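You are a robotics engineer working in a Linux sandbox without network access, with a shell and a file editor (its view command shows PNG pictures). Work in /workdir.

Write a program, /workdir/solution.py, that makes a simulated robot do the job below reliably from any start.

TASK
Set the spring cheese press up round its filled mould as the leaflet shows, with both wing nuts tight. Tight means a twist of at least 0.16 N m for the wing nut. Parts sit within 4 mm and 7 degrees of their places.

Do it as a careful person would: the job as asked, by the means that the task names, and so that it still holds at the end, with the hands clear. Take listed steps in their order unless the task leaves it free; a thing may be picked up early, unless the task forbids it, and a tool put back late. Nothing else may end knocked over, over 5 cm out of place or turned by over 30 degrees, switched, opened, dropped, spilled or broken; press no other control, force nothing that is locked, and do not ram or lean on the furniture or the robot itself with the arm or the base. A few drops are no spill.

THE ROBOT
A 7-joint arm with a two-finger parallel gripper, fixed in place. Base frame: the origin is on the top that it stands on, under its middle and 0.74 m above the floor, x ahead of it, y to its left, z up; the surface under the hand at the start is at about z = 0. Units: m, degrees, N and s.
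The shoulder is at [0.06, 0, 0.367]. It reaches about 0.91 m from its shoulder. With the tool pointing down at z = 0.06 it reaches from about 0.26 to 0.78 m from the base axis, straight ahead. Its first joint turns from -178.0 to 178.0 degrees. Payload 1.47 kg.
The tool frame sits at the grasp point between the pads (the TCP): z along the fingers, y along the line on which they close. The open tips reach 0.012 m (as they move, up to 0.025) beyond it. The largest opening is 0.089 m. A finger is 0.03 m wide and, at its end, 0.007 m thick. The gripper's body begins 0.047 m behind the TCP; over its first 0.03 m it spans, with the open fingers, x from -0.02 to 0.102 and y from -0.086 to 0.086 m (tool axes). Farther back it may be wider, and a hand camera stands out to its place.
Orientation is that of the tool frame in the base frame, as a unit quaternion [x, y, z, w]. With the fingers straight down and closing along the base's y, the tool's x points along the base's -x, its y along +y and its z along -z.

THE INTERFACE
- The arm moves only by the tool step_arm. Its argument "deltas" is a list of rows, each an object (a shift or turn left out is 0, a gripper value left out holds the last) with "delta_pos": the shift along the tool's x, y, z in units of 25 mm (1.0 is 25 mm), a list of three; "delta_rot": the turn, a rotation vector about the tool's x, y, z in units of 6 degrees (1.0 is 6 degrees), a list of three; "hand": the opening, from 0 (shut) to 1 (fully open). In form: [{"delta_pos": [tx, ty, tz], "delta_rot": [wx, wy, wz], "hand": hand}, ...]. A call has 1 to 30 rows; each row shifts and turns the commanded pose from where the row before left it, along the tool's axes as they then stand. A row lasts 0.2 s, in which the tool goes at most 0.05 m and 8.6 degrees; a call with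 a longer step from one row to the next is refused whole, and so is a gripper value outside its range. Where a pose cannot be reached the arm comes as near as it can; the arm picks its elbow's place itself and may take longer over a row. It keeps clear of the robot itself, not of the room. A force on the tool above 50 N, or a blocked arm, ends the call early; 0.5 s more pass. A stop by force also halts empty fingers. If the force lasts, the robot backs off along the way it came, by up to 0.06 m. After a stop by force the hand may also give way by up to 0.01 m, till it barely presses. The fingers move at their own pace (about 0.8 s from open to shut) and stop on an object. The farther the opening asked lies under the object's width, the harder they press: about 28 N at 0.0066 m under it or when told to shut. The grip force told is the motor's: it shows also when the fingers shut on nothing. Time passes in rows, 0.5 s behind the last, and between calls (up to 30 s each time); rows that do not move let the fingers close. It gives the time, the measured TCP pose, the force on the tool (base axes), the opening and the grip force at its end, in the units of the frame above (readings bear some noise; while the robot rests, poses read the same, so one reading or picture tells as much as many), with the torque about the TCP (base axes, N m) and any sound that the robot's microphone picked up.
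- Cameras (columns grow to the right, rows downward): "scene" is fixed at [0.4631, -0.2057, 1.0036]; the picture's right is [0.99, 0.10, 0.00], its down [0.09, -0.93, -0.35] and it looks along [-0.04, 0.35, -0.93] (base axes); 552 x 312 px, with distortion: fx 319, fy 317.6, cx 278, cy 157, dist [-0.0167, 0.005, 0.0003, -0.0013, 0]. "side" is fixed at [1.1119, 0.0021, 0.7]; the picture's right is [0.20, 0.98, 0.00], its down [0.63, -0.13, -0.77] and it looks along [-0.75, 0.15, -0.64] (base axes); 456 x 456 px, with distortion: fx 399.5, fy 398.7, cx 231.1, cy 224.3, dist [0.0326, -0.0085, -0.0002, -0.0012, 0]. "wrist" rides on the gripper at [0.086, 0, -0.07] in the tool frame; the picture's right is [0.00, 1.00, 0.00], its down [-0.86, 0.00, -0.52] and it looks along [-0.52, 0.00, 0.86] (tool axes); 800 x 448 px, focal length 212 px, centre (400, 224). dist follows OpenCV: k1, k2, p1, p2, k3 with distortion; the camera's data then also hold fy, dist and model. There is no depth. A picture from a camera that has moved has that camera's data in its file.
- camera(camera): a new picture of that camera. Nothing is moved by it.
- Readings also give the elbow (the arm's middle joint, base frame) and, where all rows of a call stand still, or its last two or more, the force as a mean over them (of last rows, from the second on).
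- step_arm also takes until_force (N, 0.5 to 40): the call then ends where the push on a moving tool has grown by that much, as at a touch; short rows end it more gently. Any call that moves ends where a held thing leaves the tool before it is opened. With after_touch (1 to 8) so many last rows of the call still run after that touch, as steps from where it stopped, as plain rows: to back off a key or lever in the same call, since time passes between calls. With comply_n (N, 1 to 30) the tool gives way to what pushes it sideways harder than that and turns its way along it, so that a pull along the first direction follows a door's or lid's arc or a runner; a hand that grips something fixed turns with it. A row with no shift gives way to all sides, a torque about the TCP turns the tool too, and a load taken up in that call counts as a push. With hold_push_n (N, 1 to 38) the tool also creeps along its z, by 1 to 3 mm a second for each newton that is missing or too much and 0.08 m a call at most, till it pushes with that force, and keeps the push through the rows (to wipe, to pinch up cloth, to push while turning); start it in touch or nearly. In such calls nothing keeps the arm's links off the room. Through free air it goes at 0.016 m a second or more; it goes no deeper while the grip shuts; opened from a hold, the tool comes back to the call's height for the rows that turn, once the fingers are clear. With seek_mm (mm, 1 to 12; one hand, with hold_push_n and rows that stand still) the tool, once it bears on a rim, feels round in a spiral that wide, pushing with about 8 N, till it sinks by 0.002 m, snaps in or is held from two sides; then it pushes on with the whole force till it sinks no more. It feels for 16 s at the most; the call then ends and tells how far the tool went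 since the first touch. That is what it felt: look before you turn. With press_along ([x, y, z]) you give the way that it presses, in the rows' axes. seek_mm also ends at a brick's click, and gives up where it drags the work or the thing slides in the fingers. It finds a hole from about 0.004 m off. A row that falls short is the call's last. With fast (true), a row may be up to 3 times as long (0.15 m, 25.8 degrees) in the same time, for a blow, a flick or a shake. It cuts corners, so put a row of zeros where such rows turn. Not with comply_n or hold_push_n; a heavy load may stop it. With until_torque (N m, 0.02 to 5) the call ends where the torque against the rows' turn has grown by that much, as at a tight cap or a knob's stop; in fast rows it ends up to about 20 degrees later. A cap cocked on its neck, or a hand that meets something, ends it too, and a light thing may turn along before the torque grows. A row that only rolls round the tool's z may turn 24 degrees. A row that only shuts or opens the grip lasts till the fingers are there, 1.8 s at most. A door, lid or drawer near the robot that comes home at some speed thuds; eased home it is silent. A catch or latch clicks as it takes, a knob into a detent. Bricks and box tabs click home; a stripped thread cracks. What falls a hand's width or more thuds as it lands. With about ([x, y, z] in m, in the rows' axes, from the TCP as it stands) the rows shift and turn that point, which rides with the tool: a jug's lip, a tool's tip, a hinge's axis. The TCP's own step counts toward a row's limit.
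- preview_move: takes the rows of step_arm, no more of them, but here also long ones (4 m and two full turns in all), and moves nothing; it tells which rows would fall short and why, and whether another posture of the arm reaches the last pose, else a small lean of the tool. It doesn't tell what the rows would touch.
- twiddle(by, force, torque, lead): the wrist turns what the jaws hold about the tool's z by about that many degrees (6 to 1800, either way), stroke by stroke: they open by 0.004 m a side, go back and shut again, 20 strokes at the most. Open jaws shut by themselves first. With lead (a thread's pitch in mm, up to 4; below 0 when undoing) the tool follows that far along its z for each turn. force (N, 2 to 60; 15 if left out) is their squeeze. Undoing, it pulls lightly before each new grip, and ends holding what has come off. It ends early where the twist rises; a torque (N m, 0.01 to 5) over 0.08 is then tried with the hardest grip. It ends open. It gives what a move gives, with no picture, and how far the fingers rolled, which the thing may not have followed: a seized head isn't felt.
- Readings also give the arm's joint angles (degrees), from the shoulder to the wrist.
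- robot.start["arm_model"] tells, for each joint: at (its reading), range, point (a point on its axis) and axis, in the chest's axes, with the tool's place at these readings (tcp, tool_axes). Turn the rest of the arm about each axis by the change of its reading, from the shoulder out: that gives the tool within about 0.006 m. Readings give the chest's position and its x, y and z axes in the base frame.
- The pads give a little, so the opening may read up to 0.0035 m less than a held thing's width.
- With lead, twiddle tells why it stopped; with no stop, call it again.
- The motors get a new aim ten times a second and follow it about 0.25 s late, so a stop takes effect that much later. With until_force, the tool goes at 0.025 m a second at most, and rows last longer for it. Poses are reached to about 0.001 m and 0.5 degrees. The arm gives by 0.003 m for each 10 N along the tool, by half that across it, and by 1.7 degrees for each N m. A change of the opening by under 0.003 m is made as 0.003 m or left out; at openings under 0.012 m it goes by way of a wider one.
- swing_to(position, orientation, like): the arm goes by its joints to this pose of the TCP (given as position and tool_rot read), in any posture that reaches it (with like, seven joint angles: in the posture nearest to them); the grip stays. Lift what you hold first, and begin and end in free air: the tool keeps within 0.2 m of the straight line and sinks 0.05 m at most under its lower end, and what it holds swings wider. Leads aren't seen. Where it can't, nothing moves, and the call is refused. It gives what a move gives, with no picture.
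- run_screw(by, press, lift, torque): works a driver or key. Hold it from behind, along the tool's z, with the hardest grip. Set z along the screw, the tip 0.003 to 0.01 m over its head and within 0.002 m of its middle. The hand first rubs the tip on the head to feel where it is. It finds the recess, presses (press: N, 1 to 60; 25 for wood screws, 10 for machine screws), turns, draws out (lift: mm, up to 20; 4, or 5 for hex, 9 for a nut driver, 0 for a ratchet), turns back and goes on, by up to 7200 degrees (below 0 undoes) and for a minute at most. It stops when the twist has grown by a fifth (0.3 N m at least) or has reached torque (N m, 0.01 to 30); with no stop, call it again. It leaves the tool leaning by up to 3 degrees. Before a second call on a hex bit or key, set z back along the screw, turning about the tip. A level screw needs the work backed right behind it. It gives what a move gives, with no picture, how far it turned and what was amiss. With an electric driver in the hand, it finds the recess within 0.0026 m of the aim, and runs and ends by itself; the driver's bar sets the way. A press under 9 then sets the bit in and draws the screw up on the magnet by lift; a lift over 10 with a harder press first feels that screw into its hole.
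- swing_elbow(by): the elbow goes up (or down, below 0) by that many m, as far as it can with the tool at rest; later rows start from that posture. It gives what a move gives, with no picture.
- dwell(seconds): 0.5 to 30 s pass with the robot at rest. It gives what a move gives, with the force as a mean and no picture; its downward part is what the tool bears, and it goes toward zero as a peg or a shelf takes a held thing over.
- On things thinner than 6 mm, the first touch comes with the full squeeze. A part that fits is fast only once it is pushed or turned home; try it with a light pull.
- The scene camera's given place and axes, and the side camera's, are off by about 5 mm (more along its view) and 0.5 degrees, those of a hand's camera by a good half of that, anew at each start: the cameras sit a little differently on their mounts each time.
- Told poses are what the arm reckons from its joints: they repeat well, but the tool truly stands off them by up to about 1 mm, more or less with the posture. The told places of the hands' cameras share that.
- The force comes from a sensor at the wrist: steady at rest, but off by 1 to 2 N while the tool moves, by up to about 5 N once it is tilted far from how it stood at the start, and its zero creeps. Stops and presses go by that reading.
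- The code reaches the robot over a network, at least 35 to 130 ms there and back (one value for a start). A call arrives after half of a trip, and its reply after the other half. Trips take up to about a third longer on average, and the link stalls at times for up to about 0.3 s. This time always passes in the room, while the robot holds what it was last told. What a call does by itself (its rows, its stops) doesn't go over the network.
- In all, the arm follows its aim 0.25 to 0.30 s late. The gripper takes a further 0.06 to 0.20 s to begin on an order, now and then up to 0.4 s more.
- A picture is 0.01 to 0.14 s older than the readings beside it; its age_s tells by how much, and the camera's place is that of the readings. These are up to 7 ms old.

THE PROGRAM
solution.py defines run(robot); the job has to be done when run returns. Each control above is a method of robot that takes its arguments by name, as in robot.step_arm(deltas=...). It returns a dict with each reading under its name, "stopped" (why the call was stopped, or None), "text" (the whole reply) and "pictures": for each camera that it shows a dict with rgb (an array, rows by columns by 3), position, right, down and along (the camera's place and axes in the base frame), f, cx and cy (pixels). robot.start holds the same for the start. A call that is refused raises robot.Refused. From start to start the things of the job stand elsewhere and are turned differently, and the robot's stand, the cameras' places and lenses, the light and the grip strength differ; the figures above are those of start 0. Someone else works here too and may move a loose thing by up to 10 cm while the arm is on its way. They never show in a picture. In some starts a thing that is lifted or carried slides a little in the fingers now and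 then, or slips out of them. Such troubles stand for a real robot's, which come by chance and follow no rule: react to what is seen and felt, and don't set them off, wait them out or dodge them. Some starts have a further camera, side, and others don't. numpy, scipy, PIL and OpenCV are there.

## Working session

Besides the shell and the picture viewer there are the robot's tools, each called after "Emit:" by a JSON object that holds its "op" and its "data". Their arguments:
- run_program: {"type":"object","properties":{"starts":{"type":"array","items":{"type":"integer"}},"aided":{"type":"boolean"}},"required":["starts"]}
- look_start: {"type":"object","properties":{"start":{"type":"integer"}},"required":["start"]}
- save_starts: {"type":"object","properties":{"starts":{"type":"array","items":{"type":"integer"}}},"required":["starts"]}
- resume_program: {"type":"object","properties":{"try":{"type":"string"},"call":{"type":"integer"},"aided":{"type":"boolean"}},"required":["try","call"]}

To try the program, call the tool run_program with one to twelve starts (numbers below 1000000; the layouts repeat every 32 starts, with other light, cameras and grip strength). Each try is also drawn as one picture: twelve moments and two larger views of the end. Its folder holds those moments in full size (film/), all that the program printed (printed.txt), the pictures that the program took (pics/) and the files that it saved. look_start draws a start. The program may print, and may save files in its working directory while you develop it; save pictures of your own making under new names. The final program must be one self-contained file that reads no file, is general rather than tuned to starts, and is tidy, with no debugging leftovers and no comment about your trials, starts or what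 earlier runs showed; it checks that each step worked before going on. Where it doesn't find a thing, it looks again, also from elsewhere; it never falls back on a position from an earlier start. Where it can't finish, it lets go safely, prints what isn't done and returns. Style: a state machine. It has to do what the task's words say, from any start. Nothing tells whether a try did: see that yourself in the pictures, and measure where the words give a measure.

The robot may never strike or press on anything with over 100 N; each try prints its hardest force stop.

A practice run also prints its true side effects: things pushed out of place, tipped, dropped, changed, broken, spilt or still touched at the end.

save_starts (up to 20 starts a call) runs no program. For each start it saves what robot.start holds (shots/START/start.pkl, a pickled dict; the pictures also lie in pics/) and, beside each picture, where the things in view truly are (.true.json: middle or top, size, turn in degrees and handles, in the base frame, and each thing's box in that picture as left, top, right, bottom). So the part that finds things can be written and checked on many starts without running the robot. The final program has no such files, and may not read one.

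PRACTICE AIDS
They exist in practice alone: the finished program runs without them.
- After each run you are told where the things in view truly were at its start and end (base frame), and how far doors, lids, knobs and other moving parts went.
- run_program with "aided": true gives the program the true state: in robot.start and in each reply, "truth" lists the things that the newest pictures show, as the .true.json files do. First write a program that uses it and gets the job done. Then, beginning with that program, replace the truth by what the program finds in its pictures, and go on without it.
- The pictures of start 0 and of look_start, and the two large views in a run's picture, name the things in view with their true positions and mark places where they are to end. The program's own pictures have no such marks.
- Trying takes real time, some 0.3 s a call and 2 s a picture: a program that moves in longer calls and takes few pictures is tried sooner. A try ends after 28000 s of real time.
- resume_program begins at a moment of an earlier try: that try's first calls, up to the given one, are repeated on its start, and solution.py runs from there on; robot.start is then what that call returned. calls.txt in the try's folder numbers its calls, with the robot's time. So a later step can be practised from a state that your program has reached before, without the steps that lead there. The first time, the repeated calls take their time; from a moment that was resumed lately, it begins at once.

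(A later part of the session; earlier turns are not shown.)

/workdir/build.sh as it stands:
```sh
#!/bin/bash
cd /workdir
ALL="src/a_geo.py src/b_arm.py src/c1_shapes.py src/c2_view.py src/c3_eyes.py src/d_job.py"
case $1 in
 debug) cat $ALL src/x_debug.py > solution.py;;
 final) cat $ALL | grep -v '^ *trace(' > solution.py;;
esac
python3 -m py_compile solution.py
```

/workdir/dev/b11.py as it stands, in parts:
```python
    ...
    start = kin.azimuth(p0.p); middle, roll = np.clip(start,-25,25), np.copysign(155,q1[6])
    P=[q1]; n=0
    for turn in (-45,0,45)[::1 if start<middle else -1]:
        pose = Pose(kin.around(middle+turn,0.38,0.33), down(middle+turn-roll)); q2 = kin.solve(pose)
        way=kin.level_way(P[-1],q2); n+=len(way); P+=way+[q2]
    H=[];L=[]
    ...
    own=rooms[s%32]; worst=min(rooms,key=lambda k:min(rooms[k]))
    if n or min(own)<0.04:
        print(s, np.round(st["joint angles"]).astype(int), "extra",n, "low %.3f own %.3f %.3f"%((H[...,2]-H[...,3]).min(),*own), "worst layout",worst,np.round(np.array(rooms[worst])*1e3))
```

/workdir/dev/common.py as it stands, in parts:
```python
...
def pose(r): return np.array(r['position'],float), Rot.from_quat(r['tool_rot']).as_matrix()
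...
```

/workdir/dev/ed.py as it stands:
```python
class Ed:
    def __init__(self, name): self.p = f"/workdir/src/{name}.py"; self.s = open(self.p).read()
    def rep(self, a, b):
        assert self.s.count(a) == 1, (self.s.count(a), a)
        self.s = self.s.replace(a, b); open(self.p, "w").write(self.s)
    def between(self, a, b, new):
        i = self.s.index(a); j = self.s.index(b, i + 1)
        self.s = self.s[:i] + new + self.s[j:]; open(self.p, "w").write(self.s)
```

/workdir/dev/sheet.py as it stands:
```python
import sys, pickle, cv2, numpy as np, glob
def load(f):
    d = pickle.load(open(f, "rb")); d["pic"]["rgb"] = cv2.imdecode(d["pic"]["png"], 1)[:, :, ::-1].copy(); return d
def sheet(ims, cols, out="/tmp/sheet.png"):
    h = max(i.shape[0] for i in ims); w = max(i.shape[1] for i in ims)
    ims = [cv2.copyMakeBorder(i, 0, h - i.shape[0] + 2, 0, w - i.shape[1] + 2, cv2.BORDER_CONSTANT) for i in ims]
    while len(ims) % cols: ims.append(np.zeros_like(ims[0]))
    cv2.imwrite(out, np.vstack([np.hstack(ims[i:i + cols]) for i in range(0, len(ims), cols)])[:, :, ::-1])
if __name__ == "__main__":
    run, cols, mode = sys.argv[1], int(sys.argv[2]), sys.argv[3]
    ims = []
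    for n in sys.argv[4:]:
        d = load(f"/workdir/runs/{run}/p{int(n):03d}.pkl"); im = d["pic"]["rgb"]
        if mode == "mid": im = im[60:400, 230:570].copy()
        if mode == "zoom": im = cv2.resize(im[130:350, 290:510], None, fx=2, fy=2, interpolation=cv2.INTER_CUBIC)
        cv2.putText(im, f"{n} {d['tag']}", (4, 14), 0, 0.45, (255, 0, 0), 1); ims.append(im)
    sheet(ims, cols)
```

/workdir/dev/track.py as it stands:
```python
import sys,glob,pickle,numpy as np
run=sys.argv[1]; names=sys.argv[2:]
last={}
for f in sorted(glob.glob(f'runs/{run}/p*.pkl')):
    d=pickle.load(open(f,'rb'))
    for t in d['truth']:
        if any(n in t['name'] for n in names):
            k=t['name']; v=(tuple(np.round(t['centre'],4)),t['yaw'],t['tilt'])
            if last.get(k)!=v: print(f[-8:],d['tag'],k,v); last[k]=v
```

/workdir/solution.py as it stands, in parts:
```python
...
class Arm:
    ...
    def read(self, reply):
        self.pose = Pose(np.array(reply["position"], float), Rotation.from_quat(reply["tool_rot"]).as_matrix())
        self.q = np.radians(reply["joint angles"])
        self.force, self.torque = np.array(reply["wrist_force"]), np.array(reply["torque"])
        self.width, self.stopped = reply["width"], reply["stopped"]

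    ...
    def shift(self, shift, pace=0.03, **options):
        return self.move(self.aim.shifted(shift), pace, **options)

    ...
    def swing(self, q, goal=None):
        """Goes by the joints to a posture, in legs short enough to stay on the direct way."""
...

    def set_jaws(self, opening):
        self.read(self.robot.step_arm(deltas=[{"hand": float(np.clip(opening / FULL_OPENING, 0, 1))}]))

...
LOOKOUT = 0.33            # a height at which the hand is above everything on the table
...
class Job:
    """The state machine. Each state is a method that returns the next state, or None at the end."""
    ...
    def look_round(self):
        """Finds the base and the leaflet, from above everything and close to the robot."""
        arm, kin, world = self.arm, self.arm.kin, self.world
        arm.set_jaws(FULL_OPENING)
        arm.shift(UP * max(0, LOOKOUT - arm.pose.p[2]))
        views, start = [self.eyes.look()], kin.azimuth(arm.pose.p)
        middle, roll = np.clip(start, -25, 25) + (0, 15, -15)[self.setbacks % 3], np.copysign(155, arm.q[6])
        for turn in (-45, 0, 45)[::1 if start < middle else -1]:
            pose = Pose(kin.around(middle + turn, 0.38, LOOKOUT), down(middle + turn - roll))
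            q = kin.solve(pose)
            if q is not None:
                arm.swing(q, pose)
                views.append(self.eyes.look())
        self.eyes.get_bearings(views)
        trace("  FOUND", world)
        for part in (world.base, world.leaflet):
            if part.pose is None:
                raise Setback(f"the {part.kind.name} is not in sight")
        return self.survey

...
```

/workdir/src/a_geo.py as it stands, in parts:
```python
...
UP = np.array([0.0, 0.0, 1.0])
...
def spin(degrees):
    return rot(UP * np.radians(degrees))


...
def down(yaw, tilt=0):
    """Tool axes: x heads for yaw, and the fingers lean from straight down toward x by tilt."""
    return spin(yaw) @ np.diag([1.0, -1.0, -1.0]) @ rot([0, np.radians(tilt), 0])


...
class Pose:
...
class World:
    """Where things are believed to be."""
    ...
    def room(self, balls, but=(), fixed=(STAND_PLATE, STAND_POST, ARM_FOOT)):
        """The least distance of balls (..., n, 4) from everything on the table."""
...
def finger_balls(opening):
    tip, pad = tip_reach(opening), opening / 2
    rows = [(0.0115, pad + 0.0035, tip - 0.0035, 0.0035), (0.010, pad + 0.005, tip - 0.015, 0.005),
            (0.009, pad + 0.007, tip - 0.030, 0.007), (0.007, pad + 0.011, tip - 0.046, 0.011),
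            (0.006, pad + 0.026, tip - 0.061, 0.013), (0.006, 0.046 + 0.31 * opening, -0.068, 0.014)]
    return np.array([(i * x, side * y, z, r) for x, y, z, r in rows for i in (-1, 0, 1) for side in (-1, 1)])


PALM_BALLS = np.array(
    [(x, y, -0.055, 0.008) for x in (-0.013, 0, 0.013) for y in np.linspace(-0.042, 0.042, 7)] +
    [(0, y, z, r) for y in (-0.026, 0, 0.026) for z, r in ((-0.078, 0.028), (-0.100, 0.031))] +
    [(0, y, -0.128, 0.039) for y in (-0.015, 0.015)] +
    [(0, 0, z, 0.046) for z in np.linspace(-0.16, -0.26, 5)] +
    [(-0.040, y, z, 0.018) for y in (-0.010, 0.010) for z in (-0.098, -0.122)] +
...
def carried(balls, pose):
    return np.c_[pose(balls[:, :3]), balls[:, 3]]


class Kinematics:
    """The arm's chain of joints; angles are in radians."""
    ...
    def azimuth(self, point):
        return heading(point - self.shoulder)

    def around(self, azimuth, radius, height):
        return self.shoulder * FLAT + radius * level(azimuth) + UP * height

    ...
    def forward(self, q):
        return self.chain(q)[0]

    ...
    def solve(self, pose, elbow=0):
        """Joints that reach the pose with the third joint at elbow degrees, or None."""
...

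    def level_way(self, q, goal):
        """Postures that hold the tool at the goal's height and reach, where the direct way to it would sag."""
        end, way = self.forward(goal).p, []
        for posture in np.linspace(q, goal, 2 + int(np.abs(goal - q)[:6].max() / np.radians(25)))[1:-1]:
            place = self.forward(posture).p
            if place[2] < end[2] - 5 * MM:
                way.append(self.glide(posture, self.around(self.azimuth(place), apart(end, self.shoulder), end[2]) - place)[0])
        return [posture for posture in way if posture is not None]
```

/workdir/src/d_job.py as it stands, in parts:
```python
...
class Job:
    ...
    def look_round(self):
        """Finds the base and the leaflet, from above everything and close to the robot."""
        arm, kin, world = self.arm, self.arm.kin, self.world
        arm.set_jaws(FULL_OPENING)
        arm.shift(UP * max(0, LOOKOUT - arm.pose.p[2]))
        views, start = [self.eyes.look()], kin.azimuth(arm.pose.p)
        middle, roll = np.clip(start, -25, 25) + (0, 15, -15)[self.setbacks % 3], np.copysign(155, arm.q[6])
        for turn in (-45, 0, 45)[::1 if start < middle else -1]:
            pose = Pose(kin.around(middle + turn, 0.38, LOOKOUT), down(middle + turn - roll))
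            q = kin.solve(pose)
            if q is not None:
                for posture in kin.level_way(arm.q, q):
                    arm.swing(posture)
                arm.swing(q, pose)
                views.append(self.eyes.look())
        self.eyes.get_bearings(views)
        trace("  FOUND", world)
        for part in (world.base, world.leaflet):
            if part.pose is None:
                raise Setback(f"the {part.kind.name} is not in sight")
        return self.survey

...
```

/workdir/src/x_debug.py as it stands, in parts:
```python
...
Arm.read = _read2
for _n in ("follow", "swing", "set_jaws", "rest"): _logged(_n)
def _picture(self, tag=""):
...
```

```bash
cd /workdir && python3 - <<'EOF'
import sys; sys.path.insert(0,'dev')
from ed import Ed
e=Ed('a_geo')
e.s=e.s[:e.s.index("\n    def level_way(")]
open(e.p,'w').write(e.s)
e=Ed('d_job')
e.rep('''                for posture in kin.level_way(arm.q, q):
                    arm.swing(posture)
''','')
e.rep('''        arm.shift(UP * max(0, LOOKOUT - arm.pose.p[2]))
''','''        arm.shift(UP * max(0, LOOKOUT - arm.pose.p[2]))
        arm.raise_elbow()    # else the hand would sag on the first swing
''')
e=Ed('b_arm')
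e.rep('''    def set_jaws(self, opening):
''','''    def raise_elbow(self):
        self.read(self.robot.swing_elbow(by=0.3))

    def set_jaws(self, opening):
''')
EOF
tail -5 src/a_geo.py; sed -i 's/for _n in ("follow", "swing", "set_jaws", "rest")/for _n in ("follow", "swing", "set_jaws", "rest", "raise_elbow")/' src/x_debug.py
./build.sh debug && cat >> solution.py <<'EOF'

def run(robot):
    job = Job(robot); arm = job.arm
    arm.shift(UP * max(0, LOOKOUT - arm.pose.p[2]))
    print(np.round(np.degrees(arm.q)), arm.pose.p, arm.reply["elbow"])
    try:
        arm.raise_elbow()
    except robot.Refused as e: print("refused", e)
    print(np.round(np.degrees(arm.q)), arm.pose.p, arm.reply["elbow"], arm.reply["time_s"], arm.reply["text"][:300])
EOF
```

```text
                q, error, J = self.toward(q, start.shifted(shift * part))
            if error > MM:
                return None, 0
            freedom = min(freedom, np.linalg.svd(J, compute_uv=False)[-1])
        return q, freedom
```

Emit:
{"op": "run_program", "data": {"starts": [137,169,211,163,215,161,194], "aided": true}}

```text
start 137: the program ran to its end; ended at 3 s after 2 calls; force stops 0; side effects: none; picture: runs/029_start137/film.png
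truly, at the start (base frame, m): press base middle [0.338, -0.095, 0.096], turned -39.0 degrees; drip dish middle [0.094, -0.185, 0.01], turned -47.0 degrees; filled cheese mould middle [0.209, 0.064, 0.036], turned -156.0 degrees; cheese follower middle [0.648, -0.26, 0.022], turned 130.0 degrees; cross bar middle [0.125, -0.306, 0.009], turned -134.0 degrees; press spring middle [0.484, -0.247, 0.014], turned -160.0 degrees; thrust collar middle [0.218, -0.352, 0.005], turned -166.0 degrees; press spring middle [0.503, -0.178, 0.014], turned -17.0 degrees; thrust collar middle [0.401, -0.251, 0.005], turned 79.0 degrees; wing nut middle [0.421, -0.379, 0.008], turned 30.0 degrees; wing nut middle [0.438, -0.29, 0.008], turned -33.0 degrees; cheese press leaflet middle [0.514, 0.075, 0.133], turned -45.0 degrees
truly, at the end (base frame, m): press base middle [0.338, -0.095, 0.096], turned -39.0 degrees; drip dish middle [0.094, -0.185, 0.01], turned -47.0 degrees; filled cheese mould middle [0.209, 0.064, 0.036], turned -156.0 degrees; cheese follower middle [0.648, -0.26, 0.022], turned 130.0 degrees; cross bar middle [0.125, -0.306, 0.009], turned -134.0 degrees; press spring middle [0.484, -0.247, 0.014], turned -160.0 degrees; thrust collar middle [0.218, -0.352, 0.005], turned -166.0 degrees; press spring middle [0.503, -0.178, 0.014], turned -17.0 degrees; thrust collar middle [0.401, -0.251, 0.005], turned 79.0 degrees; wing nut middle [0.421, -0.379, 0.008], turned 30.0 degrees; wing nut middle [0.438, -0.29, 0.008], turned -33.0 degrees; cheese press leaflet middle [0.514, 0.075, 0.133], turned -45.0 degrees
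[ -82.   41.   98.  113.  -42.   78. -151.] [ 0.5346 -0.017   0.3306] [0.1388, -0.177, 0.593]
[ -85.   16.   90.  115.  -18.   66. -168.] [ 0.5344 -0.0166  0.3302] [0.119, -0.0791, 0.6482] 2.6 time_s: 2.6
position: [0.5344, -0.0166, 0.3302]
tool_rot: [0.001, 1.0, 0.0, 0.001]
wrist_force: [-0.2, -0.3, 0.0]
torque: [0.04, -0.03, 0.01]
width: 0.0888
finger_force: 0.1
joint angles: [-85.4, 16.4, 89.7, 114.9, -18.1, 66.0, -168.1]
elbow: [0.119, -0.0791, 0.6482]
out of reach, approached as far

start 169: the program ran to its end; ended at 3 s after 2 calls; force stops 0; side effects: none; picture: runs/029_start169/film.png
truly, at the start (base frame, m): press base middle [0.338, -0.095, 0.096], turned -39.0 degrees; drip dish middle [0.094, -0.185, 0.01], turned -47.0 degrees; filled cheese mould middle [0.209, 0.064, 0.036], turned -156.0 degrees; cheese follower middle [0.648, -0.26, 0.022], turned 130.0 degrees; cross bar middle [0.125, -0.306, 0.009], turned -134.0 degrees; press spring middle [0.484, -0.247, 0.014], turned -160.0 degrees; thrust collar middle [0.218, -0.352, 0.005], turned -166.0 degrees; press spring middle [0.503, -0.177, 0.014], turned -17.0 degrees; thrust collar middle [0.401, -0.251, 0.005], turned 79.0 degrees; wing nut middle [0.421, -0.379, 0.008], turned 30.0 degrees; wing nut middle [0.438, -0.29, 0.008], turned -33.0 degrees; cheese press leaflet middle [0.514, 0.075, 0.133], turned -45.0 degrees
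truly, at the end (base frame, m): press base middle [0.338, -0.095, 0.096], turned -39.0 degrees; drip dish middle [0.094, -0.185, 0.01], turned -47.0 degrees; filled cheese mould middle [0.209, 0.064, 0.036], turned -156.0 degrees; cheese follower middle [0.648, -0.26, 0.022], turned 130.0 degrees; cross bar middle [0.125, -0.306, 0.009], turned -134.0 degrees; press spring middle [0.484, -0.247, 0.014], turned -160.0 degrees; thrust collar middle [0.218, -0.352, 0.005], turned -166.0 degrees; press spring middle [0.503, -0.177, 0.014], turned -17.0 degrees; thrust collar middle [0.401, -0.251, 0.005], turned 79.0 degrees; wing nut middle [0.421, -0.379, 0.008], turned 30.0 degrees; wing nut middle [0.438, -0.29, 0.008], turned -33.0 degrees; cheese press leaflet middle [0.514, 0.075, 0.133], turned -45.0 degrees
[ 66.  46. -99. 112.  46.  81. 134.] [ 0.5241 -0.1021  0.3304] [0.1909, 0.1651, 0.5781]
[ 70.  12. -87. 115.  14.  65. 157.] [ 0.5241 -0.1017  0.3301] [0.131, 0.0439, 0.653] 2.6 time_s: 2.6
position: [0.5241, -0.1017, 0.3301]
tool_rot: [-0.001, 1.0, 0.001, 0.001]
wrist_force: [-0.2, -0.1, 0.0]
torque: [0.01, -0.04, 0.0]
width: 0.0889
finger_force: 0.1
joint angles: [70.3, 12.4, -87.4, 115.0, 13.8, 65.0, 156.9]
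elbow: [0.131, 0.0439, 0.653]
out of reach, approached as far as

start 211: the program ran to its end; ended at 3 s after 2 calls; force stops 0; side effects: none; picture: runs/029_start211/film.png
truly, at the start (base frame, m): press base middle [0.262, 0.429, 0.096], turned 65.0 degrees; drip dish middle [0.203, 0.155, 0.01], turned 51.0 degrees; filled cheese mould middle [0.074, 0.32, 0.036], turned -8.0 degrees; cheese follower middle [0.409, 0.699, 0.022], turned -29.0 degrees; cross bar middle [0.437, 0.197, 0.009], turned -38.0 degrees; press spring middle [0.632, 0.337, 0.014], turned 92.0 degrees; thrust collar middle [0.64, 0.389, 0.005], turned 91.0 degrees; press spring middle [0.336, 0.59, 0.014], turned -76.0 degrees; thrust collar middle [0.462, 0.301, 0.005], turned -167.0 degrees; wing nut middle [0.557, 0.603, 0.008], turned 146.0 degrees; wing nut middle [0.506, 0.241, 0.008], turned -83.0 degrees
truly, at the end (base frame, m): press base middle [0.262, 0.429, 0.096], turned 65.0 degrees; drip dish middle [0.203, 0.155, 0.01], turned 51.0 degrees; filled cheese mould middle [0.074, 0.32, 0.036], turned -8.0 degrees; cheese follower middle [0.409, 0.699, 0.022], turned -29.0 degrees; cross bar middle [0.437, 0.197, 0.009], turned -38.0 degrees; press spring middle [0.632, 0.337, 0.014], turned 92.0 degrees; thrust collar middle [0.64, 0.389, 0.005], turned 91.0 degrees; press spring middle [0.336, 0.59, 0.014], turned -76.0 degrees; thrust collar middle [0.462, 0.301, 0.005], turned -167.0 degrees; wing nut middle [0.557, 0.603, 0.008], turned 146.0 degrees; wing nut middle [0.506, 0.241, 0.008], turned -83.0 degrees
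[ -64.   33.   94.  113.  -34.   73. -137.] [0.5166 0.1364 0.3304] [0.1751, -0.117, 0.615]
[ -65.   12.   86.  115.  -14.   65. -153.] [0.5162 0.1373 0.3297] [0.135, -0.037, 0.653] 2.5 time_s: 2.5
position: [0.5162, 0.1373, 0.3297]
tool_rot: [0.001, 1.0, 0.0, 0.0]
wrist_force: [0.1, 0.1, 0.1]
torque: [-0.01, 0.0, 0.0]
width: 0.0888
finger_force: 0.0
joint angles: [-64.8, 12.3, 86.2, 114.7, -13.5, 65.1, -152.8]
elbow: [0.135, -0.037, 0.653]
out of reach, approached as far as the ar

start 163: the program ran to its end; ended at 3 s after 2 calls; force stops 0; side effects: none; picture: runs/029_start163/film.png
truly, at the start (base frame, m): press base middle [0.4, 0.364, 0.096], turned 1.0 degrees; drip dish middle [0.206, 0.091, 0.01], turned -5.0 degrees; filled cheese mould middle [0.191, 0.383, 0.036], turned 10.0 degrees; cheese follower middle [0.717, 0.33, 0.022], turned 158.0 degrees; cross bar middle [0.454, 0.082, 0.009], turned -117.0 degrees; press spring middle [0.549, 0.211, 0.014], turned -164.0 degrees; thrust collar middle [0.592, 0.311, 0.005], turned -157.0 degrees; press spring middle [0.635, 0.229, 0.014], turned -3.0 degrees; thrust collar middle [0.336, 0.252, 0.005], turned -93.0 degrees; wing nut middle [0.524, 0.25, 0.008], turned -178.0 degrees; wing nut middle [0.642, 0.037, 0.008], turned -167.0 degrees
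truly, at the end (base frame, m): press base middle [0.4, 0.364, 0.096], turned 1.0 degrees; drip dish middle [0.206, 0.091, 0.01], turned -5.0 degrees; filled cheese mould middle [0.191, 0.383, 0.036], turned 10.0 degrees; cheese follower middle [0.717, 0.33, 0.022], turned 158.0 degrees; cross bar middle [0.454, 0.082, 0.009], turned -117.0 degrees; press spring middle [0.549, 0.211, 0.014], turned -164.0 degrees; thrust collar middle [0.592, 0.311, 0.005], turned -157.0 degrees; press spring middle [0.635, 0.229, 0.014], turned -3.0 degrees; thrust collar middle [0.336, 0.252, 0.005], turned -93.0 degrees; wing nut middle [0.524, 0.25, 0.008], turned -178.0 degrees; wing nut middle [0.642, 0.037, 0.008], turned -167.0 degrees
[-94. -51.  67. 126.  46.  83. 134.] [ 0.4595 -0.0542  0.3307] [0.1251, 0.2101, 0.5669]
[-44. -15.  34. 130.  10.  64. 164.] [ 0.4596 -0.0545  0.3304] [0.0549, 0.0459, 0.661] 2.8 time_s: 2.8
position: [0.4596, -0.0545, 0.3304]
tool_rot: [0.001, 1.0, 0.0, 0.0]
wrist_force: [-0.2, -0.8, -0.1]
torque: [0.1, -0.02, -0.01]
width: 0.0887
finger_force: 0.0
joint angles: [-44.5, -15.4, 34.1, 129.6, 9.5, 63.6, 164.4]
elbow: [0.0549, 0.0459, 0.661]
out of reach, approached as far as t

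start 215: the program ran to its end; ended at 2 s after 2 calls; force stops 0; side effects: none; picture: runs/029_start215/film.png
truly, at the start (base frame, m): press base middle [0.544, 0.245, 0.096], turned 5.0 degrees; drip dish middle [0.337, 0.11, 0.01], turned -23.0 degrees; filled cheese mould middle [0.268, 0.315, 0.036], turned 132.0 degrees; cheese follower middle [0.755, 0.253, 0.022], turned 113.0 degrees; cross bar middle [0.533, 0.105, 0.009], turned 2.0 degrees; press spring middle [0.756, 0.093, 0.014], turned -98.0 degrees; thrust collar middle [0.57, 0.365, 0.005], turned -82.0 degrees; press spring middle [0.693, 0.121, 0.014], turned -76.0 degrees; thrust collar middle [0.695, 0.06, 0.005], turned -71.0 degrees; wing nut middle [0.584, 0.003, 0.008], turned -163.0 degrees; wing nut middle [0.511, 0.019, 0.008], turned -65.0 degrees
truly, at the end (base frame, m): press base middle [0.544, 0.245, 0.096], turned 5.0 degrees; drip dish middle [0.337, 0.11, 0.01], turned -23.0 degrees; filled cheese mould middle [0.268, 0.315, 0.036], turned 132.0 degrees; cheese follower middle [0.755, 0.253, 0.022], turned 113.0 degrees; cross bar middle [0.533, 0.105, 0.009], turned 2.0 degrees; press spring middle [0.756, 0.093, 0.014], turned -98.0 degrees; thrust collar middle [0.57, 0.365, 0.005], turned -82.0 degrees; press spring middle [0.693, 0.121, 0.014], turned -76.0 degrees; thrust collar middle [0.695, 0.06, 0.005], turned -71.0 degrees; wing nut middle [0.584, 0.003, 0.008], turned -163.0 degrees; wing nut middle [0.511, 0.019, 0.008], turned -65.0 degrees
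[ 106.  -53.  -75.  112.  -50.   88. -138.] [0.5213 0.0342 0.3456] [0.1701, -0.204, 0.5542]
[  81.   -8.  -74.  116.   -8.   66. -169.] [0.5213 0.0342 0.3454] [0.106, -0.0329, 0.659] 2.5 time_s: 2.5
position: [0.5213, 0.0342, 0.3454]
tool_rot: [0.0, 1.0, 0.001, 0.0]
wrist_force: [0.0, 0.1, 0.0]
torque: [0.0, 0.01, 0.01]
width: 0.0887
finger_force: 0.1
joint angles: [81.3, -7.8, -74.1, 116.0, -8.1, 66.4, -169.4]
elbow: [0.106, -0.0329, 0.659]
out of reach, approached as far as the ar

start 161: the program ran to its end; ended at 2 s after 2 calls; force stops 0; side effects: none; picture: runs/029_start161/film.png
truly, at the start (base frame, m): press base middle [0.276, -0.425, 0.096], turned -93.0 degrees; drip dish middle [0.211, -0.195, 0.01], turned -89.0 degrees; filled cheese mould middle [0.336, -0.178, 0.036], turned -76.0 degrees; cheese follower middle [0.412, -0.71, 0.022], turned -59.0 degrees; cross bar middle [0.072, -0.405, 0.009], turned 136.0 degrees; press spring middle [0.054, -0.556, 0.014], turned 9.0 degrees; thrust collar middle [0.155, -0.707, 0.005], turned -23.0 degrees; press spring middle [0.394, -0.577, 0.014], turned -168.0 degrees; thrust collar middle [0.409, -0.519, 0.005], turned 71.0 degrees; wing nut middle [0.398, -0.288, 0.008], turned -47.0 degrees; wing nut middle [0.223, -0.585, 0.008], turned -13.0 degrees; cheese press leaflet middle [0.564, -0.385, 0.133], turned -92.0 degrees
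truly, at the end (base frame, m): press base middle [0.276, -0.425, 0.096], turned -93.0 degrees; drip dish middle [0.211, -0.195, 0.01], turned -89.0 degrees; filled cheese mould middle [0.336, -0.178, 0.036], turned -76.0 degrees; cheese follower middle [0.412, -0.71, 0.022], turned -59.0 degrees; cross bar middle [0.072, -0.405, 0.009], turned 136.0 degrees; press spring middle [0.054, -0.556, 0.014], turned 9.0 degrees; thrust collar middle [0.155, -0.707, 0.005], turned -23.0 degrees; press spring middle [0.394, -0.577, 0.014], turned -168.0 degrees; thrust collar middle [0.409, -0.519, 0.005], turned 71.0 degrees; wing nut middle [0.398, -0.288, 0.008], turned -47.0 degrees; wing nut middle [0.223, -0.585, 0.008], turned -13.0 degrees; cheese press leaflet middle [0.564, -0.385, 0.133], turned -92.0 degrees
[-57.  -9.   2. 127.   0.  63. 125.] [ 0.3017 -0.344   0.3302] [0.0641, -0.002, 0.6651]
[-57.  -9.   2. 127.   0.  63. 125.] [ 0.3014 -0.3438  0.3297] [0.0639, -0.0031, 0.665] 2.1 time_s: 2.1
position: [0.3014, -0.3438, 0.3297]
tool_rot: [0.001, 1.0, 0.001, 0.0]
wrist_force: [0.2, 0.0, 0.0]
torque: [0.0, 0.02, 0.0]
width: 0.0887
finger_force: 0.1
joint angles: [-57.1, -9.3, 2.0, 126.6, 0.4, 62.8, 124.9]
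elbow: [0.0639, -0.0031, 0.665]
out of reach, approached as far as the ar

start 194: the program ran to its end; ended at 2 s after 2 calls; force stops 0; side effects: none; picture: runs/029_start194/film.png
truly, at the start (base frame, m): press base middle [0.44, 0.163, 0.096], turned 4.0 degrees; drip dish middle [0.206, 0.15, 0.01], turned -7.0 degrees; filled cheese mould middle [0.203, 0.276, 0.036], turned 8.0 degrees; cheese follower middle [0.639, 0.302, 0.022], turned -52.0 degrees; cross bar middle [0.474, -0.073, 0.009], turned 116.0 degrees; press spring middle [0.303, 0.057, 0.014], turned 99.0 degrees; thrust collar middle [0.67, 0.059, 0.005], turned 95.0 degrees; press spring middle [0.409, 0.35, 0.014], turned -90.0 degrees; thrust collar middle [0.573, 0.007, 0.005], turned 178.0 degrees; wing nut middle [0.757, 0.053, 0.008], turned -107.0 degrees; wing nut middle [0.48, 0.321, 0.008], turned -96.0 degrees; cheese press leaflet middle [0.549, 0.475, 0.133], turned 0.0 degrees
truly, at the end (base frame, m): press base middle [0.44, 0.163, 0.096], turned 4.0 degrees; drip dish middle [0.206, 0.15, 0.01], turned -7.0 degrees; filled cheese mould middle [0.203, 0.276, 0.036], turned 8.0 degrees; cheese follower middle [0.639, 0.302, 0.022], turned -52.0 degrees; cross bar middle [0.474, -0.073, 0.009], turned 116.0 degrees; press spring middle [0.303, 0.057, 0.014], turned 99.0 degrees; thrust collar middle [0.67, 0.059, 0.005], turned 95.0 degrees; press spring middle [0.409, 0.35, 0.014], turned -90.0 degrees; thrust collar middle [0.573, 0.007, 0.005], turned 178.0 degrees; wing nut middle [0.757, 0.053, 0.008], turned -107.0 degrees; wing nut middle [0.48, 0.321, 0.008], turned -96.0 degrees; cheese press leaflet middle [0.549, 0.475, 0.133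], turned 0.0 degrees
[  36.    3.    7.  111.   -0.   66. -136.] [0.4139 0.3378 0.3431] [0.1112, 0.046, 0.6568]
[  36.    3.    7.  111.   -0.   66. -136.] [0.4139 0.3378 0.3431] [0.1112, 0.046, 0.6568] 1.7 time_s: 1.7
position: [0.4139, 0.3378, 0.3431]
tool_rot: [0.0, 1.0, 0.0, 0.0]
wrist_force: [0.1, 0.0, 0.0]
torque: [0.0, 0.01, 0.0]
width: 0.0888
finger_force: 0.1
joint angles: [36.5, 3.1, 7.3, 110.7, -0.4, 66.2, -136.0]
elbow: [0.1112, 0.046, 0.6568]
out of reach, approached as far as the arm can:
```

```bash
cd /workdir/dev && cat > b12.py <<'EOF'
from h import *
st = pickle.load(open(f"/workdir/shots/9/start.pkl","rb")); kin = Kinematics(st)
w=World(); w.leaflet.pose=Pose(np.array([0.514,0.075,0]),spin(-45))
balls = np.vstack([finger_balls(0.089), PALM_BALLS])
for q1 in ([-85.4, 16.4, 89.7, 114.9, -18.1, 66.0, -168.1],[70.3, 12.4, -87.4, 115.0, 13.8, 65.0, 156.9],[-64.8, 12.3, 86.2, 114.7, -13.5, 65.1, -152.8],[-44.5, -15.4, 34.1, 129.6, 9.5, 63.6, 164.4],[81.3, -7.8, -74.1, 116.0, -8.1, 66.4, -169.4]):
    q1=np.radians(q1); start = kin.azimuth(kin.forward(q1).p); middle, roll = np.clip(start,-25,25), np.copysign(155,q1[6])
    for turn in (-45,45):
        q2 = kin.solve(Pose(kin.around(middle+turn,0.38,0.33), down(middle+turn-roll)))
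        H=np.array([carried(balls,kin.forward(q)) for q in np.linspace(q1,q2,30)])
        print(turn, "low %.3f room(9) %.3f"%((H[...,2]-H[...,3]).min(), w.room(H,fixed=()).min()), "start room %.3f"%w.room(H[0],fixed=()))
EOF
python3 b12.py
```

```text
-45 low 0.254 room(9) 0.092 start room 0.092
45 low 0.254 room(9) 0.020 start room 0.092
-45 low 0.265 room(9) 0.149 start room 0.149
45 low 0.265 room(9) 0.062 start room 0.149
-45 low 0.267 room(9) 0.004 start room 0.004
45 low 0.267 room(9) -0.011 start room 0.004
-45 low 0.318 room(9) 0.159 start room 0.159
45 low 0.318 room(9) 0.058 start room 0.159
-45 low 0.318 room(9) 0.073 start room 0.073
45 low 0.318 room(9) 0.036 start room 0.073
```

```bash
cd /workdir && python3 - <<'EOF'
import sys; sys.path.insert(0,'dev')
from ed import Ed
e=Ed('d_job')
e.rep('''        arm.raise_elbow()    # else the hand would sag on the first swing
''','')
e.rep('''        for turn in (-45, 0, 45)[::1 if start < middle else -1]:
''','''        if arm.q[1] > 0 and abs(arm.q[2]) > np.radians(45):    # with the elbow out sideways, the hand would sag on its way
            arm.swing(kin.stand_upper_arm(arm.q))
        for turn in (-45, 0, 45)[::1 if start < middle else -1]:
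''')
e=Ed('b_arm')
e.rep('''    def raise_elbow(self):
        self.read(self.robot.swing_elbow(by=0.3))

''','')
e=Ed('a_geo')
e.s+='''
    def stand_upper_arm(self, q):
        """A posture near q in which the upper arm is upright and the tool points down."""
        return np.array([np.radians(self.azimuth(self.forward(q).p)) - q[2], 0, q[2], q[3], 0, np.pi - q[3], q[6]])
'''
open(e.p,'w').write(e.s)
EOF
sed -i 's/, "rest", "raise_elbow")/, "rest")/' src/x_debug.py
cd dev && python3 - <<'EOF'
s=open('b11.py').read()
s=s.replace("P=[q1]; n=0","P=[q1]; n=0\n    if q1[1]>0 and abs(q1[2])>np.radians(45): P.append(kin.stand_upper_arm(q1)); n=1; v=kin.forward(P[-1]); print('  via',np.round(np.degrees(P[-1])),v.p,v.lean)").replace("way=kin.level_way(P[-1],q2); n+=len(way); P+=way+[q2]","P+=[q2]")
s=s.replace("if n or min(own)<0.04:","if n or own[0]<0.05 or (H[...,2]-H[...,3]).min()<0.31:")
open('b11.py','w').write(s)
EOF
python3 b11.py
```

```text
  via [ -99.    0.   97.  113.    0.   67. -151.] [ 0.53 -0.02  0.35] 179.9964739461594
137 [ -78   44   88  119  -48   68 -148] extra 1 low 0.305 own 0.028 0.083 worst layout 12 [-24.  26.]
  via [ 87.   0. -99. 112.   0.  68. 134.] [ 0.52 -0.1   0.36] 179.99491203231642
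169 [ 64  49 -92 118  52  73 131] extra 1 low 0.306 own 0.062 0.100 worst layout 12 [-17.  10.]
  via [ -78.    0.   94.  113.    0.   67. -137.] [0.51 0.14 0.35] 179.99024985422267
211 [ -58   36   84  120  -41   63 -134] extra 1 low 0.305 own 0.125 0.103 worst layout 9 [-17.  56.]
  via [ -95.    0.   97.  113.    0.   67. -147.] [0.53 0.02 0.35] 179.99583191771833
184 [ -74   42   88  120  -47   67 -144] extra 1 low 0.304 own 0.113 0.100 worst layout 12 [-24.  21.]
  via [ 90.   0. -99. 112.   0.  68. 137.] [ 0.53 -0.07  0.36] 179.99518781452764
190 [ 67  50 -91 118  53  73 134] extra 1 low 0.306 own 0.119 0.100 worst layout 12 [-22.  10.]
```

```bash
cd /workdir && grep -n -E "STATE|FIT|HAND|MOUNT|SETBACK|STROKE|PIC" runs/025_start131/log.txt | sed -n '1,400p' | awk 'NR<25 || NR>165' | cut -c1-150 | head -190; python3 dev/track.py 025_start131 base
```

```text
1:STATE look_round None
5:  PIC 1 
7:  PIC 2 
9:  PIC 3 
11:  PIC 4 
12:  MOUNT [ 0.5138 -2.062   4.1946] [-0.0555 -0.0675 -0.2852] -0.034999999999999594 4.731243
28:STATE survey None
30:  PIC 5 
32:  PIC 6 
34:  PIC 7 
36:  PIC 8 
38:  PIC 9 
40:  PIC 10 
41:  MOUNT [ 1.0413 -1.7554  3.9563] [-0.0462 -0.0843 -0.2464] -0.0449999999999996 4.7109947
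64:STATE choose None
65:STATE plan drip dish
66:STATE pick drip dish
69:  PIC 11 
70:  FIT drip dish q 0.65 err [-0.8 -0.3  0.1] yaw 0.0 lean 0/0
72:  PIC 12 
73:  FIT drip dish q 0.51 err [-1.   0.   0.2] yaw 0.0 lean 0/0
78:STATE carry drip dish
81:STATE align drip dish
82:  PIC 13 
350:  FIT base q 0.53 err [-1.   0.3 -0.1] yaw -0.2 lean 0/0
351:  FIT collar q 0.60 err [-1.3  1.2  0.8] yaw 0.0 lean 0/0
352:STATE note_fit collar
353:STATE choose collar
354:STATE plan collar
355:STATE pick collar
360:  PIC 46 
361:  FIT collar q 0.68 err [-1.7  0.1 -0.5] yaw 0.0 lean 0/0
363:  PIC 47 
364:  FIT collar q 0.69 err [-1.4  0.3 -0.4] yaw 0.0 lean 0/0
368:STATE carry collar
372:STATE align collar
373:  PIC 48 
374:  HAND collar q 0.33 err [-1.1  0.1  0.5] yaw 0.0 lean 1/0
375:  FIT base q 0.48 err [-1.5 -0.2 -0.1] yaw -0.5 lean 0/0
377:  PIC 49 
378:  HAND collar q 0.36 err [-1.7  0.5 -0.5] yaw 0.0 lean 0/1
379:  FIT base q 0.50 err [-1.3 -0.3 -0.3] yaw -0.1 lean 0/0
381:STATE enter collar
385:STATE lower collar
390:STATE check_fit collar
391:  PIC 50 
392:  FIT base q 0.49 err [-1.5  0.6 -0.2] yaw -0.5 lean 0/0
393:  FIT collar q 0.63 err [-0.7  0.6  1.4] yaw 0.0 lean 1/0
394:STATE note_fit collar
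395:STATE choose collar
396:STATE plan wing nut
397:STATE pick wing nut
400:  PIC 51 
401:  FIT wing nut q 0.54 err [-0.9  0.6  0. ] yaw 0.6 lean 90/90
403:  PIC 52 
404:  FIT wing nut q 0.58 err [-0.8  1.   0.1] yaw 0.4 lean 90/90
408:STATE stand_up wing nut
416:  PIC 53 
417:  FIT wing nut q 0.56 err [-1.9  0.3 -0.5] yaw -0.9 lean 0/0
418:STATE plan wing nut
419:STATE pick wing nut
422:  PIC 54 
423:  FIT wing nut q 0.66 err [-1.5  0.8 -0.5] yaw -0.4 lean 0/0
425:  PIC 55 
426:  FIT wing nut q 0.61 err [-1.2  0.5 -0.5] yaw -0.1 lean 0/0
430:STATE carry wing nut
434:STATE align wing nut
435:  PIC 56 
436:  HAND wing nut q 0.49 err [-0.9  1.  -0.3] yaw 0.4 lean 0/0
437:  FIT base q 0.55 err [-1.4  0.4 -0.1] yaw -0.2 lean 0/0
439:  PIC 57 
440:  HAND wing nut q 0.49 err [-0.5  0.6 -1. ] yaw 0.4 lean 0/0
441:  FIT base q 0.53 err [-1.1  0.6 -0.1] yaw -0.2 lean 0/0
443:STATE enter wing nut
447:STATE start_thread wing nut
451:STATE check_fit wing nut
452:  PIC 58 
453:  FIT base q 0.62 err [-2.3  0.8 -0.2] yaw -0.4 lean 0/0
454:  FIT wing nut q 0.56 err [-1.8  0.8 -0.8] yaw 0.7 lean 2/0
455:STATE note_fit wing nut
456:STATE choose wing nut
457:STATE plan wing nut
458:STATE pick wing nut
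463:  PIC 59 
464:  FIT wing nut q 0.54 err [-2.2  0.5  0. ] yaw -0.1 lean 90/90
466:  PIC 60 
467:  FIT wing nut q 0.46 err [-1.9  0.7 -0. ] yaw 0.2 lean 90/90
471:STATE relocate wing nut
479:  PIC 61 
480:  FIT wing nut q 0.48 err [-2.   0.5 -0. ] yaw 5.5 lean 90/90
481:STATE plan wing nut
482:STATE pick wing nut
485:  PIC 62 
486:  FIT wing nut q 0.24 err [-1.6  1.  -0. ] yaw -3.7 lean 90/90
488:  PIC 63 
489:  FIT wing nut q 0.37 err [-1.   1.3 -0. ] yaw -4.6 lean 90/90
493:STATE stand_up wing nut
501:  PIC 64 
502:  FIT wing nut q 0.04 err [12.8 13.3 -3. ] yaw 33.7 lean 90/0
503:SETBACK the wing nut is not where it was
504:STATE recover wing nut
507:STATE survey wing nut
509:  PIC 65 
511:  PIC 66 
513:  PIC 67 
515:  PIC 68 
517:  PIC 69 
519:  PIC 70 
520:  MOUNT [ 1.1797 -4.2592  4.0681] [-0.3256 -0.044  -0.1565] -0.034999999999999594 4.680792
528:STATE choose wing nut
529:STATE plan wing nut
530:STATE pick wing nut
533:  PIC 71 
534:  FIT wing nut q 0.54 err [ 0.6  0.5 -0.5] yaw 0.1 lean 0/0
536:  PIC 72 
537:  FIT wing nut q 0.53 err [ 1.6  0.7 -0.6] yaw -0.1 lean 0/0
541:STATE carry wing nut
545:STATE align wing nut
546:  PIC 73 
547:  HAND wing nut q 0.39 err [-1.2  1.8 -2. ] yaw -0.2 lean 1/1
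548:  FIT base q 0.46 err [-0.8  1.1 -0.1] yaw -0.5 lean 0/0
550:  PIC 74 
551:  HAND wing nut q 0.40 err [-0.5  2.2 -1.3] yaw 0.2 lean 0/1
552:  FIT base q 0.53 err [-0.3  0.5 -0.1] yaw -0.4 lean 0/0
554:STATE enter wing nut
558:STATE start_thread wing nut
562:STATE check_fit wing nut
563:  PIC 75 
564:  FIT base q 0.40 err [-0.8 -1.2 -0.4] yaw -0.5 lean 0/0
565:  FIT wing nut q 0.62 err [-0.5 -0.8 -1.8] yaw 0.5 lean 0/0
566:STATE note_fit wing nut
567:STATE choose wing nut
568:STATE tighten wing nut
569:STATE run_down wing nut
572:  PIC 76 
573:  FIT base q 0.50 err [-3.3  2.3 -0.4] yaw -0.1 lean 0/0
574:  FIT wing nut q 0.60 err [-3.2  1.1 -1. ] yaw -0.1 lean 1/0
622:STROKE 1 [-0.07 -0.07  0.05] [ 5.1 -2.4  0.2] 0.0152 False 275
625:STATE tighten wing nut
626:STATE run_down wing nut
631:  PIC 77 
632:  FIT base q 0.65 err [-1.2  1.8 -0.3] yaw -0.1 lean 0/0
633:  FIT wing nut q 0.60 err [-1.5  1.2 -2.1] yaw -0.1 lean 0/0
637:STROKE -1 [-0.07 -0.1   0.06] [ 3.8 -3.7  0.4] 0.016 False 204
642:STROKE -1 [-0.01 -0.06  0.05] [ 2.9 -2.9  0.1] 0.016 False 180
647:STROKE -1 [-0.02 -0.05  0.05] [ 2.1 -0.9  0.5] 0.016 False 180
652:STROKE -1 [-0.01 -0.09  0.05] [ 3.3 -1.7  0.4] 0.016 False 180
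655:STATE tighten wing nut
656:STATE run_down wing nut
659:  PIC 78 
660:  FIT base q 0.53 err [-0.5  1.9 -0.1] yaw -0.1 lean 0/0
661:  FIT wing nut q 0.52 err [-0.2  2.4 -0.5] yaw -0.1 lean 1/0
665:STROKE 1 [-0.04 -0.07  0.05] [ 0.7 -5.7  0.4] 0.016 False 143
670:STROKE 1 [-0.02  0.01  0.05] [-0.5 -3.   0.6] 0.016 False 180
675:STROKE 1 [-0.01  0.01  0.04] [-2.4 -1.9  0.4] 0.016 False 180
680:STROKE 1 [0.03 0.02 0.04] [-2.9 -1.7  0.5] 0.016 False 180
683:STATE tighten wing nut
684:STATE run_down wing nut
687:  PIC 79 
688:  FIT base q 0.58 err [-2.   1.4 -0.2] yaw -0.1 lean 0/0
689:  FIT wing nut q 0.62 err [-2.2  1.  -3.1] yaw -0.4 lean 0/0
693:STROKE -1 [-0.08 -0.07  0.04] [ 4.  -3.3  0.3] 0.016 False 182
698:STROKE -1 [-0.01 -0.03  0.05] [ 3.7 -2.3  0.5] 0.016 False 180
703:STROKE -1 [ 0.02 -0.05  0.06] [ 2.5 -1.3  0.4] 0.016 False 180
708:STROKE -1 [-0.09 -0.06  0.05] [ 4.2 -1.5  0.2] 0.016 False 180
711:STATE tighten wing nut
712:STATE run_down wing nut
715:  PIC 80 
716:  FIT base q 0.53 err [-2.5  2.  -0.2] yaw -0.1 lean 0/0
717:  FIT wing nut q 0.62 err [-2.4  2.3 -1.7] yaw -0.5 lean 0/0
765:STROKE 1 [-0.14 -0.03  0.04] [ 1.5 -2.9  0.3] 0.0152 False 238
768:STATE tighten wing nut
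769:STATE run_down wing nut
774:  PIC 81 
775:  FIT base q 0.51 err [ 0.2  2.3 -0.2] yaw 0.0 lean 0/0
776:  FIT wing nut q 0.55 err [ 0.3  3.  -0.4] yaw -0.3 lean 1/0
824:STROKE 1 [-0.09  0.16  0.05] [-1.  -4.1  0.3] 0.0152 False 199
827:STATE tighten wing nut
828:STATE run_down wing nut
833:  PIC 82 
834:  FIT base q 0.53 err [-1.4  2.  -0.1] yaw 0.3 lean 0/0
835:  FIT wing nut q 0.53 err [-0.9  3.  -1.2] yaw -0.5 lean 1/0
839:STROKE 1 [-0.06 -0.02  0.06] [ 1.8 -5.7  0.4] 0.016 False 144
844:STROKE 1 [-0.07 -0.04  0.05] [ 1.  -4.   0.5] 0.016 False 180
849:STROKE 1 [-0.04 -0.03  0.05] [ 1.8 -3.3  0.5] 0.016 False 180
854:STROKE 1 [-0.08 -0.13  0.06] [ 1.8 -3.   0.6] 0.016 False 180
857:STATE tighten wing nut
858:STATE run_down wing nut
861:  PIC 83 
862:  FIT base q 0.57 err [-1.8  1.6 -0.2] yaw 0.1 lean 0/0
p001.pkl look_round None press base ((np.float64(0.4), np.float64(0.364), np.float64(0.096)), 1.0, 0)
p075.pkl check_fit wing nut press base ((np.float64(0.4), np.float64(0.363), np.float64(0.096)), 1.0, 0)
p079.pkl run_down wing nut press base ((np.float64(0.401), np.float64(0.363), np.float64(0.096)), 1.0, 0)
p081.pkl run_down wing nut press base ((np.float64(0.4), np.float64(0.363), np.float64(0.096)), 1.0, 0)
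p082.pkl run_down wing nut press base ((np.float64(0.401), np.float64(0.363), np.float64(0.096)), 1.0, 0)
```

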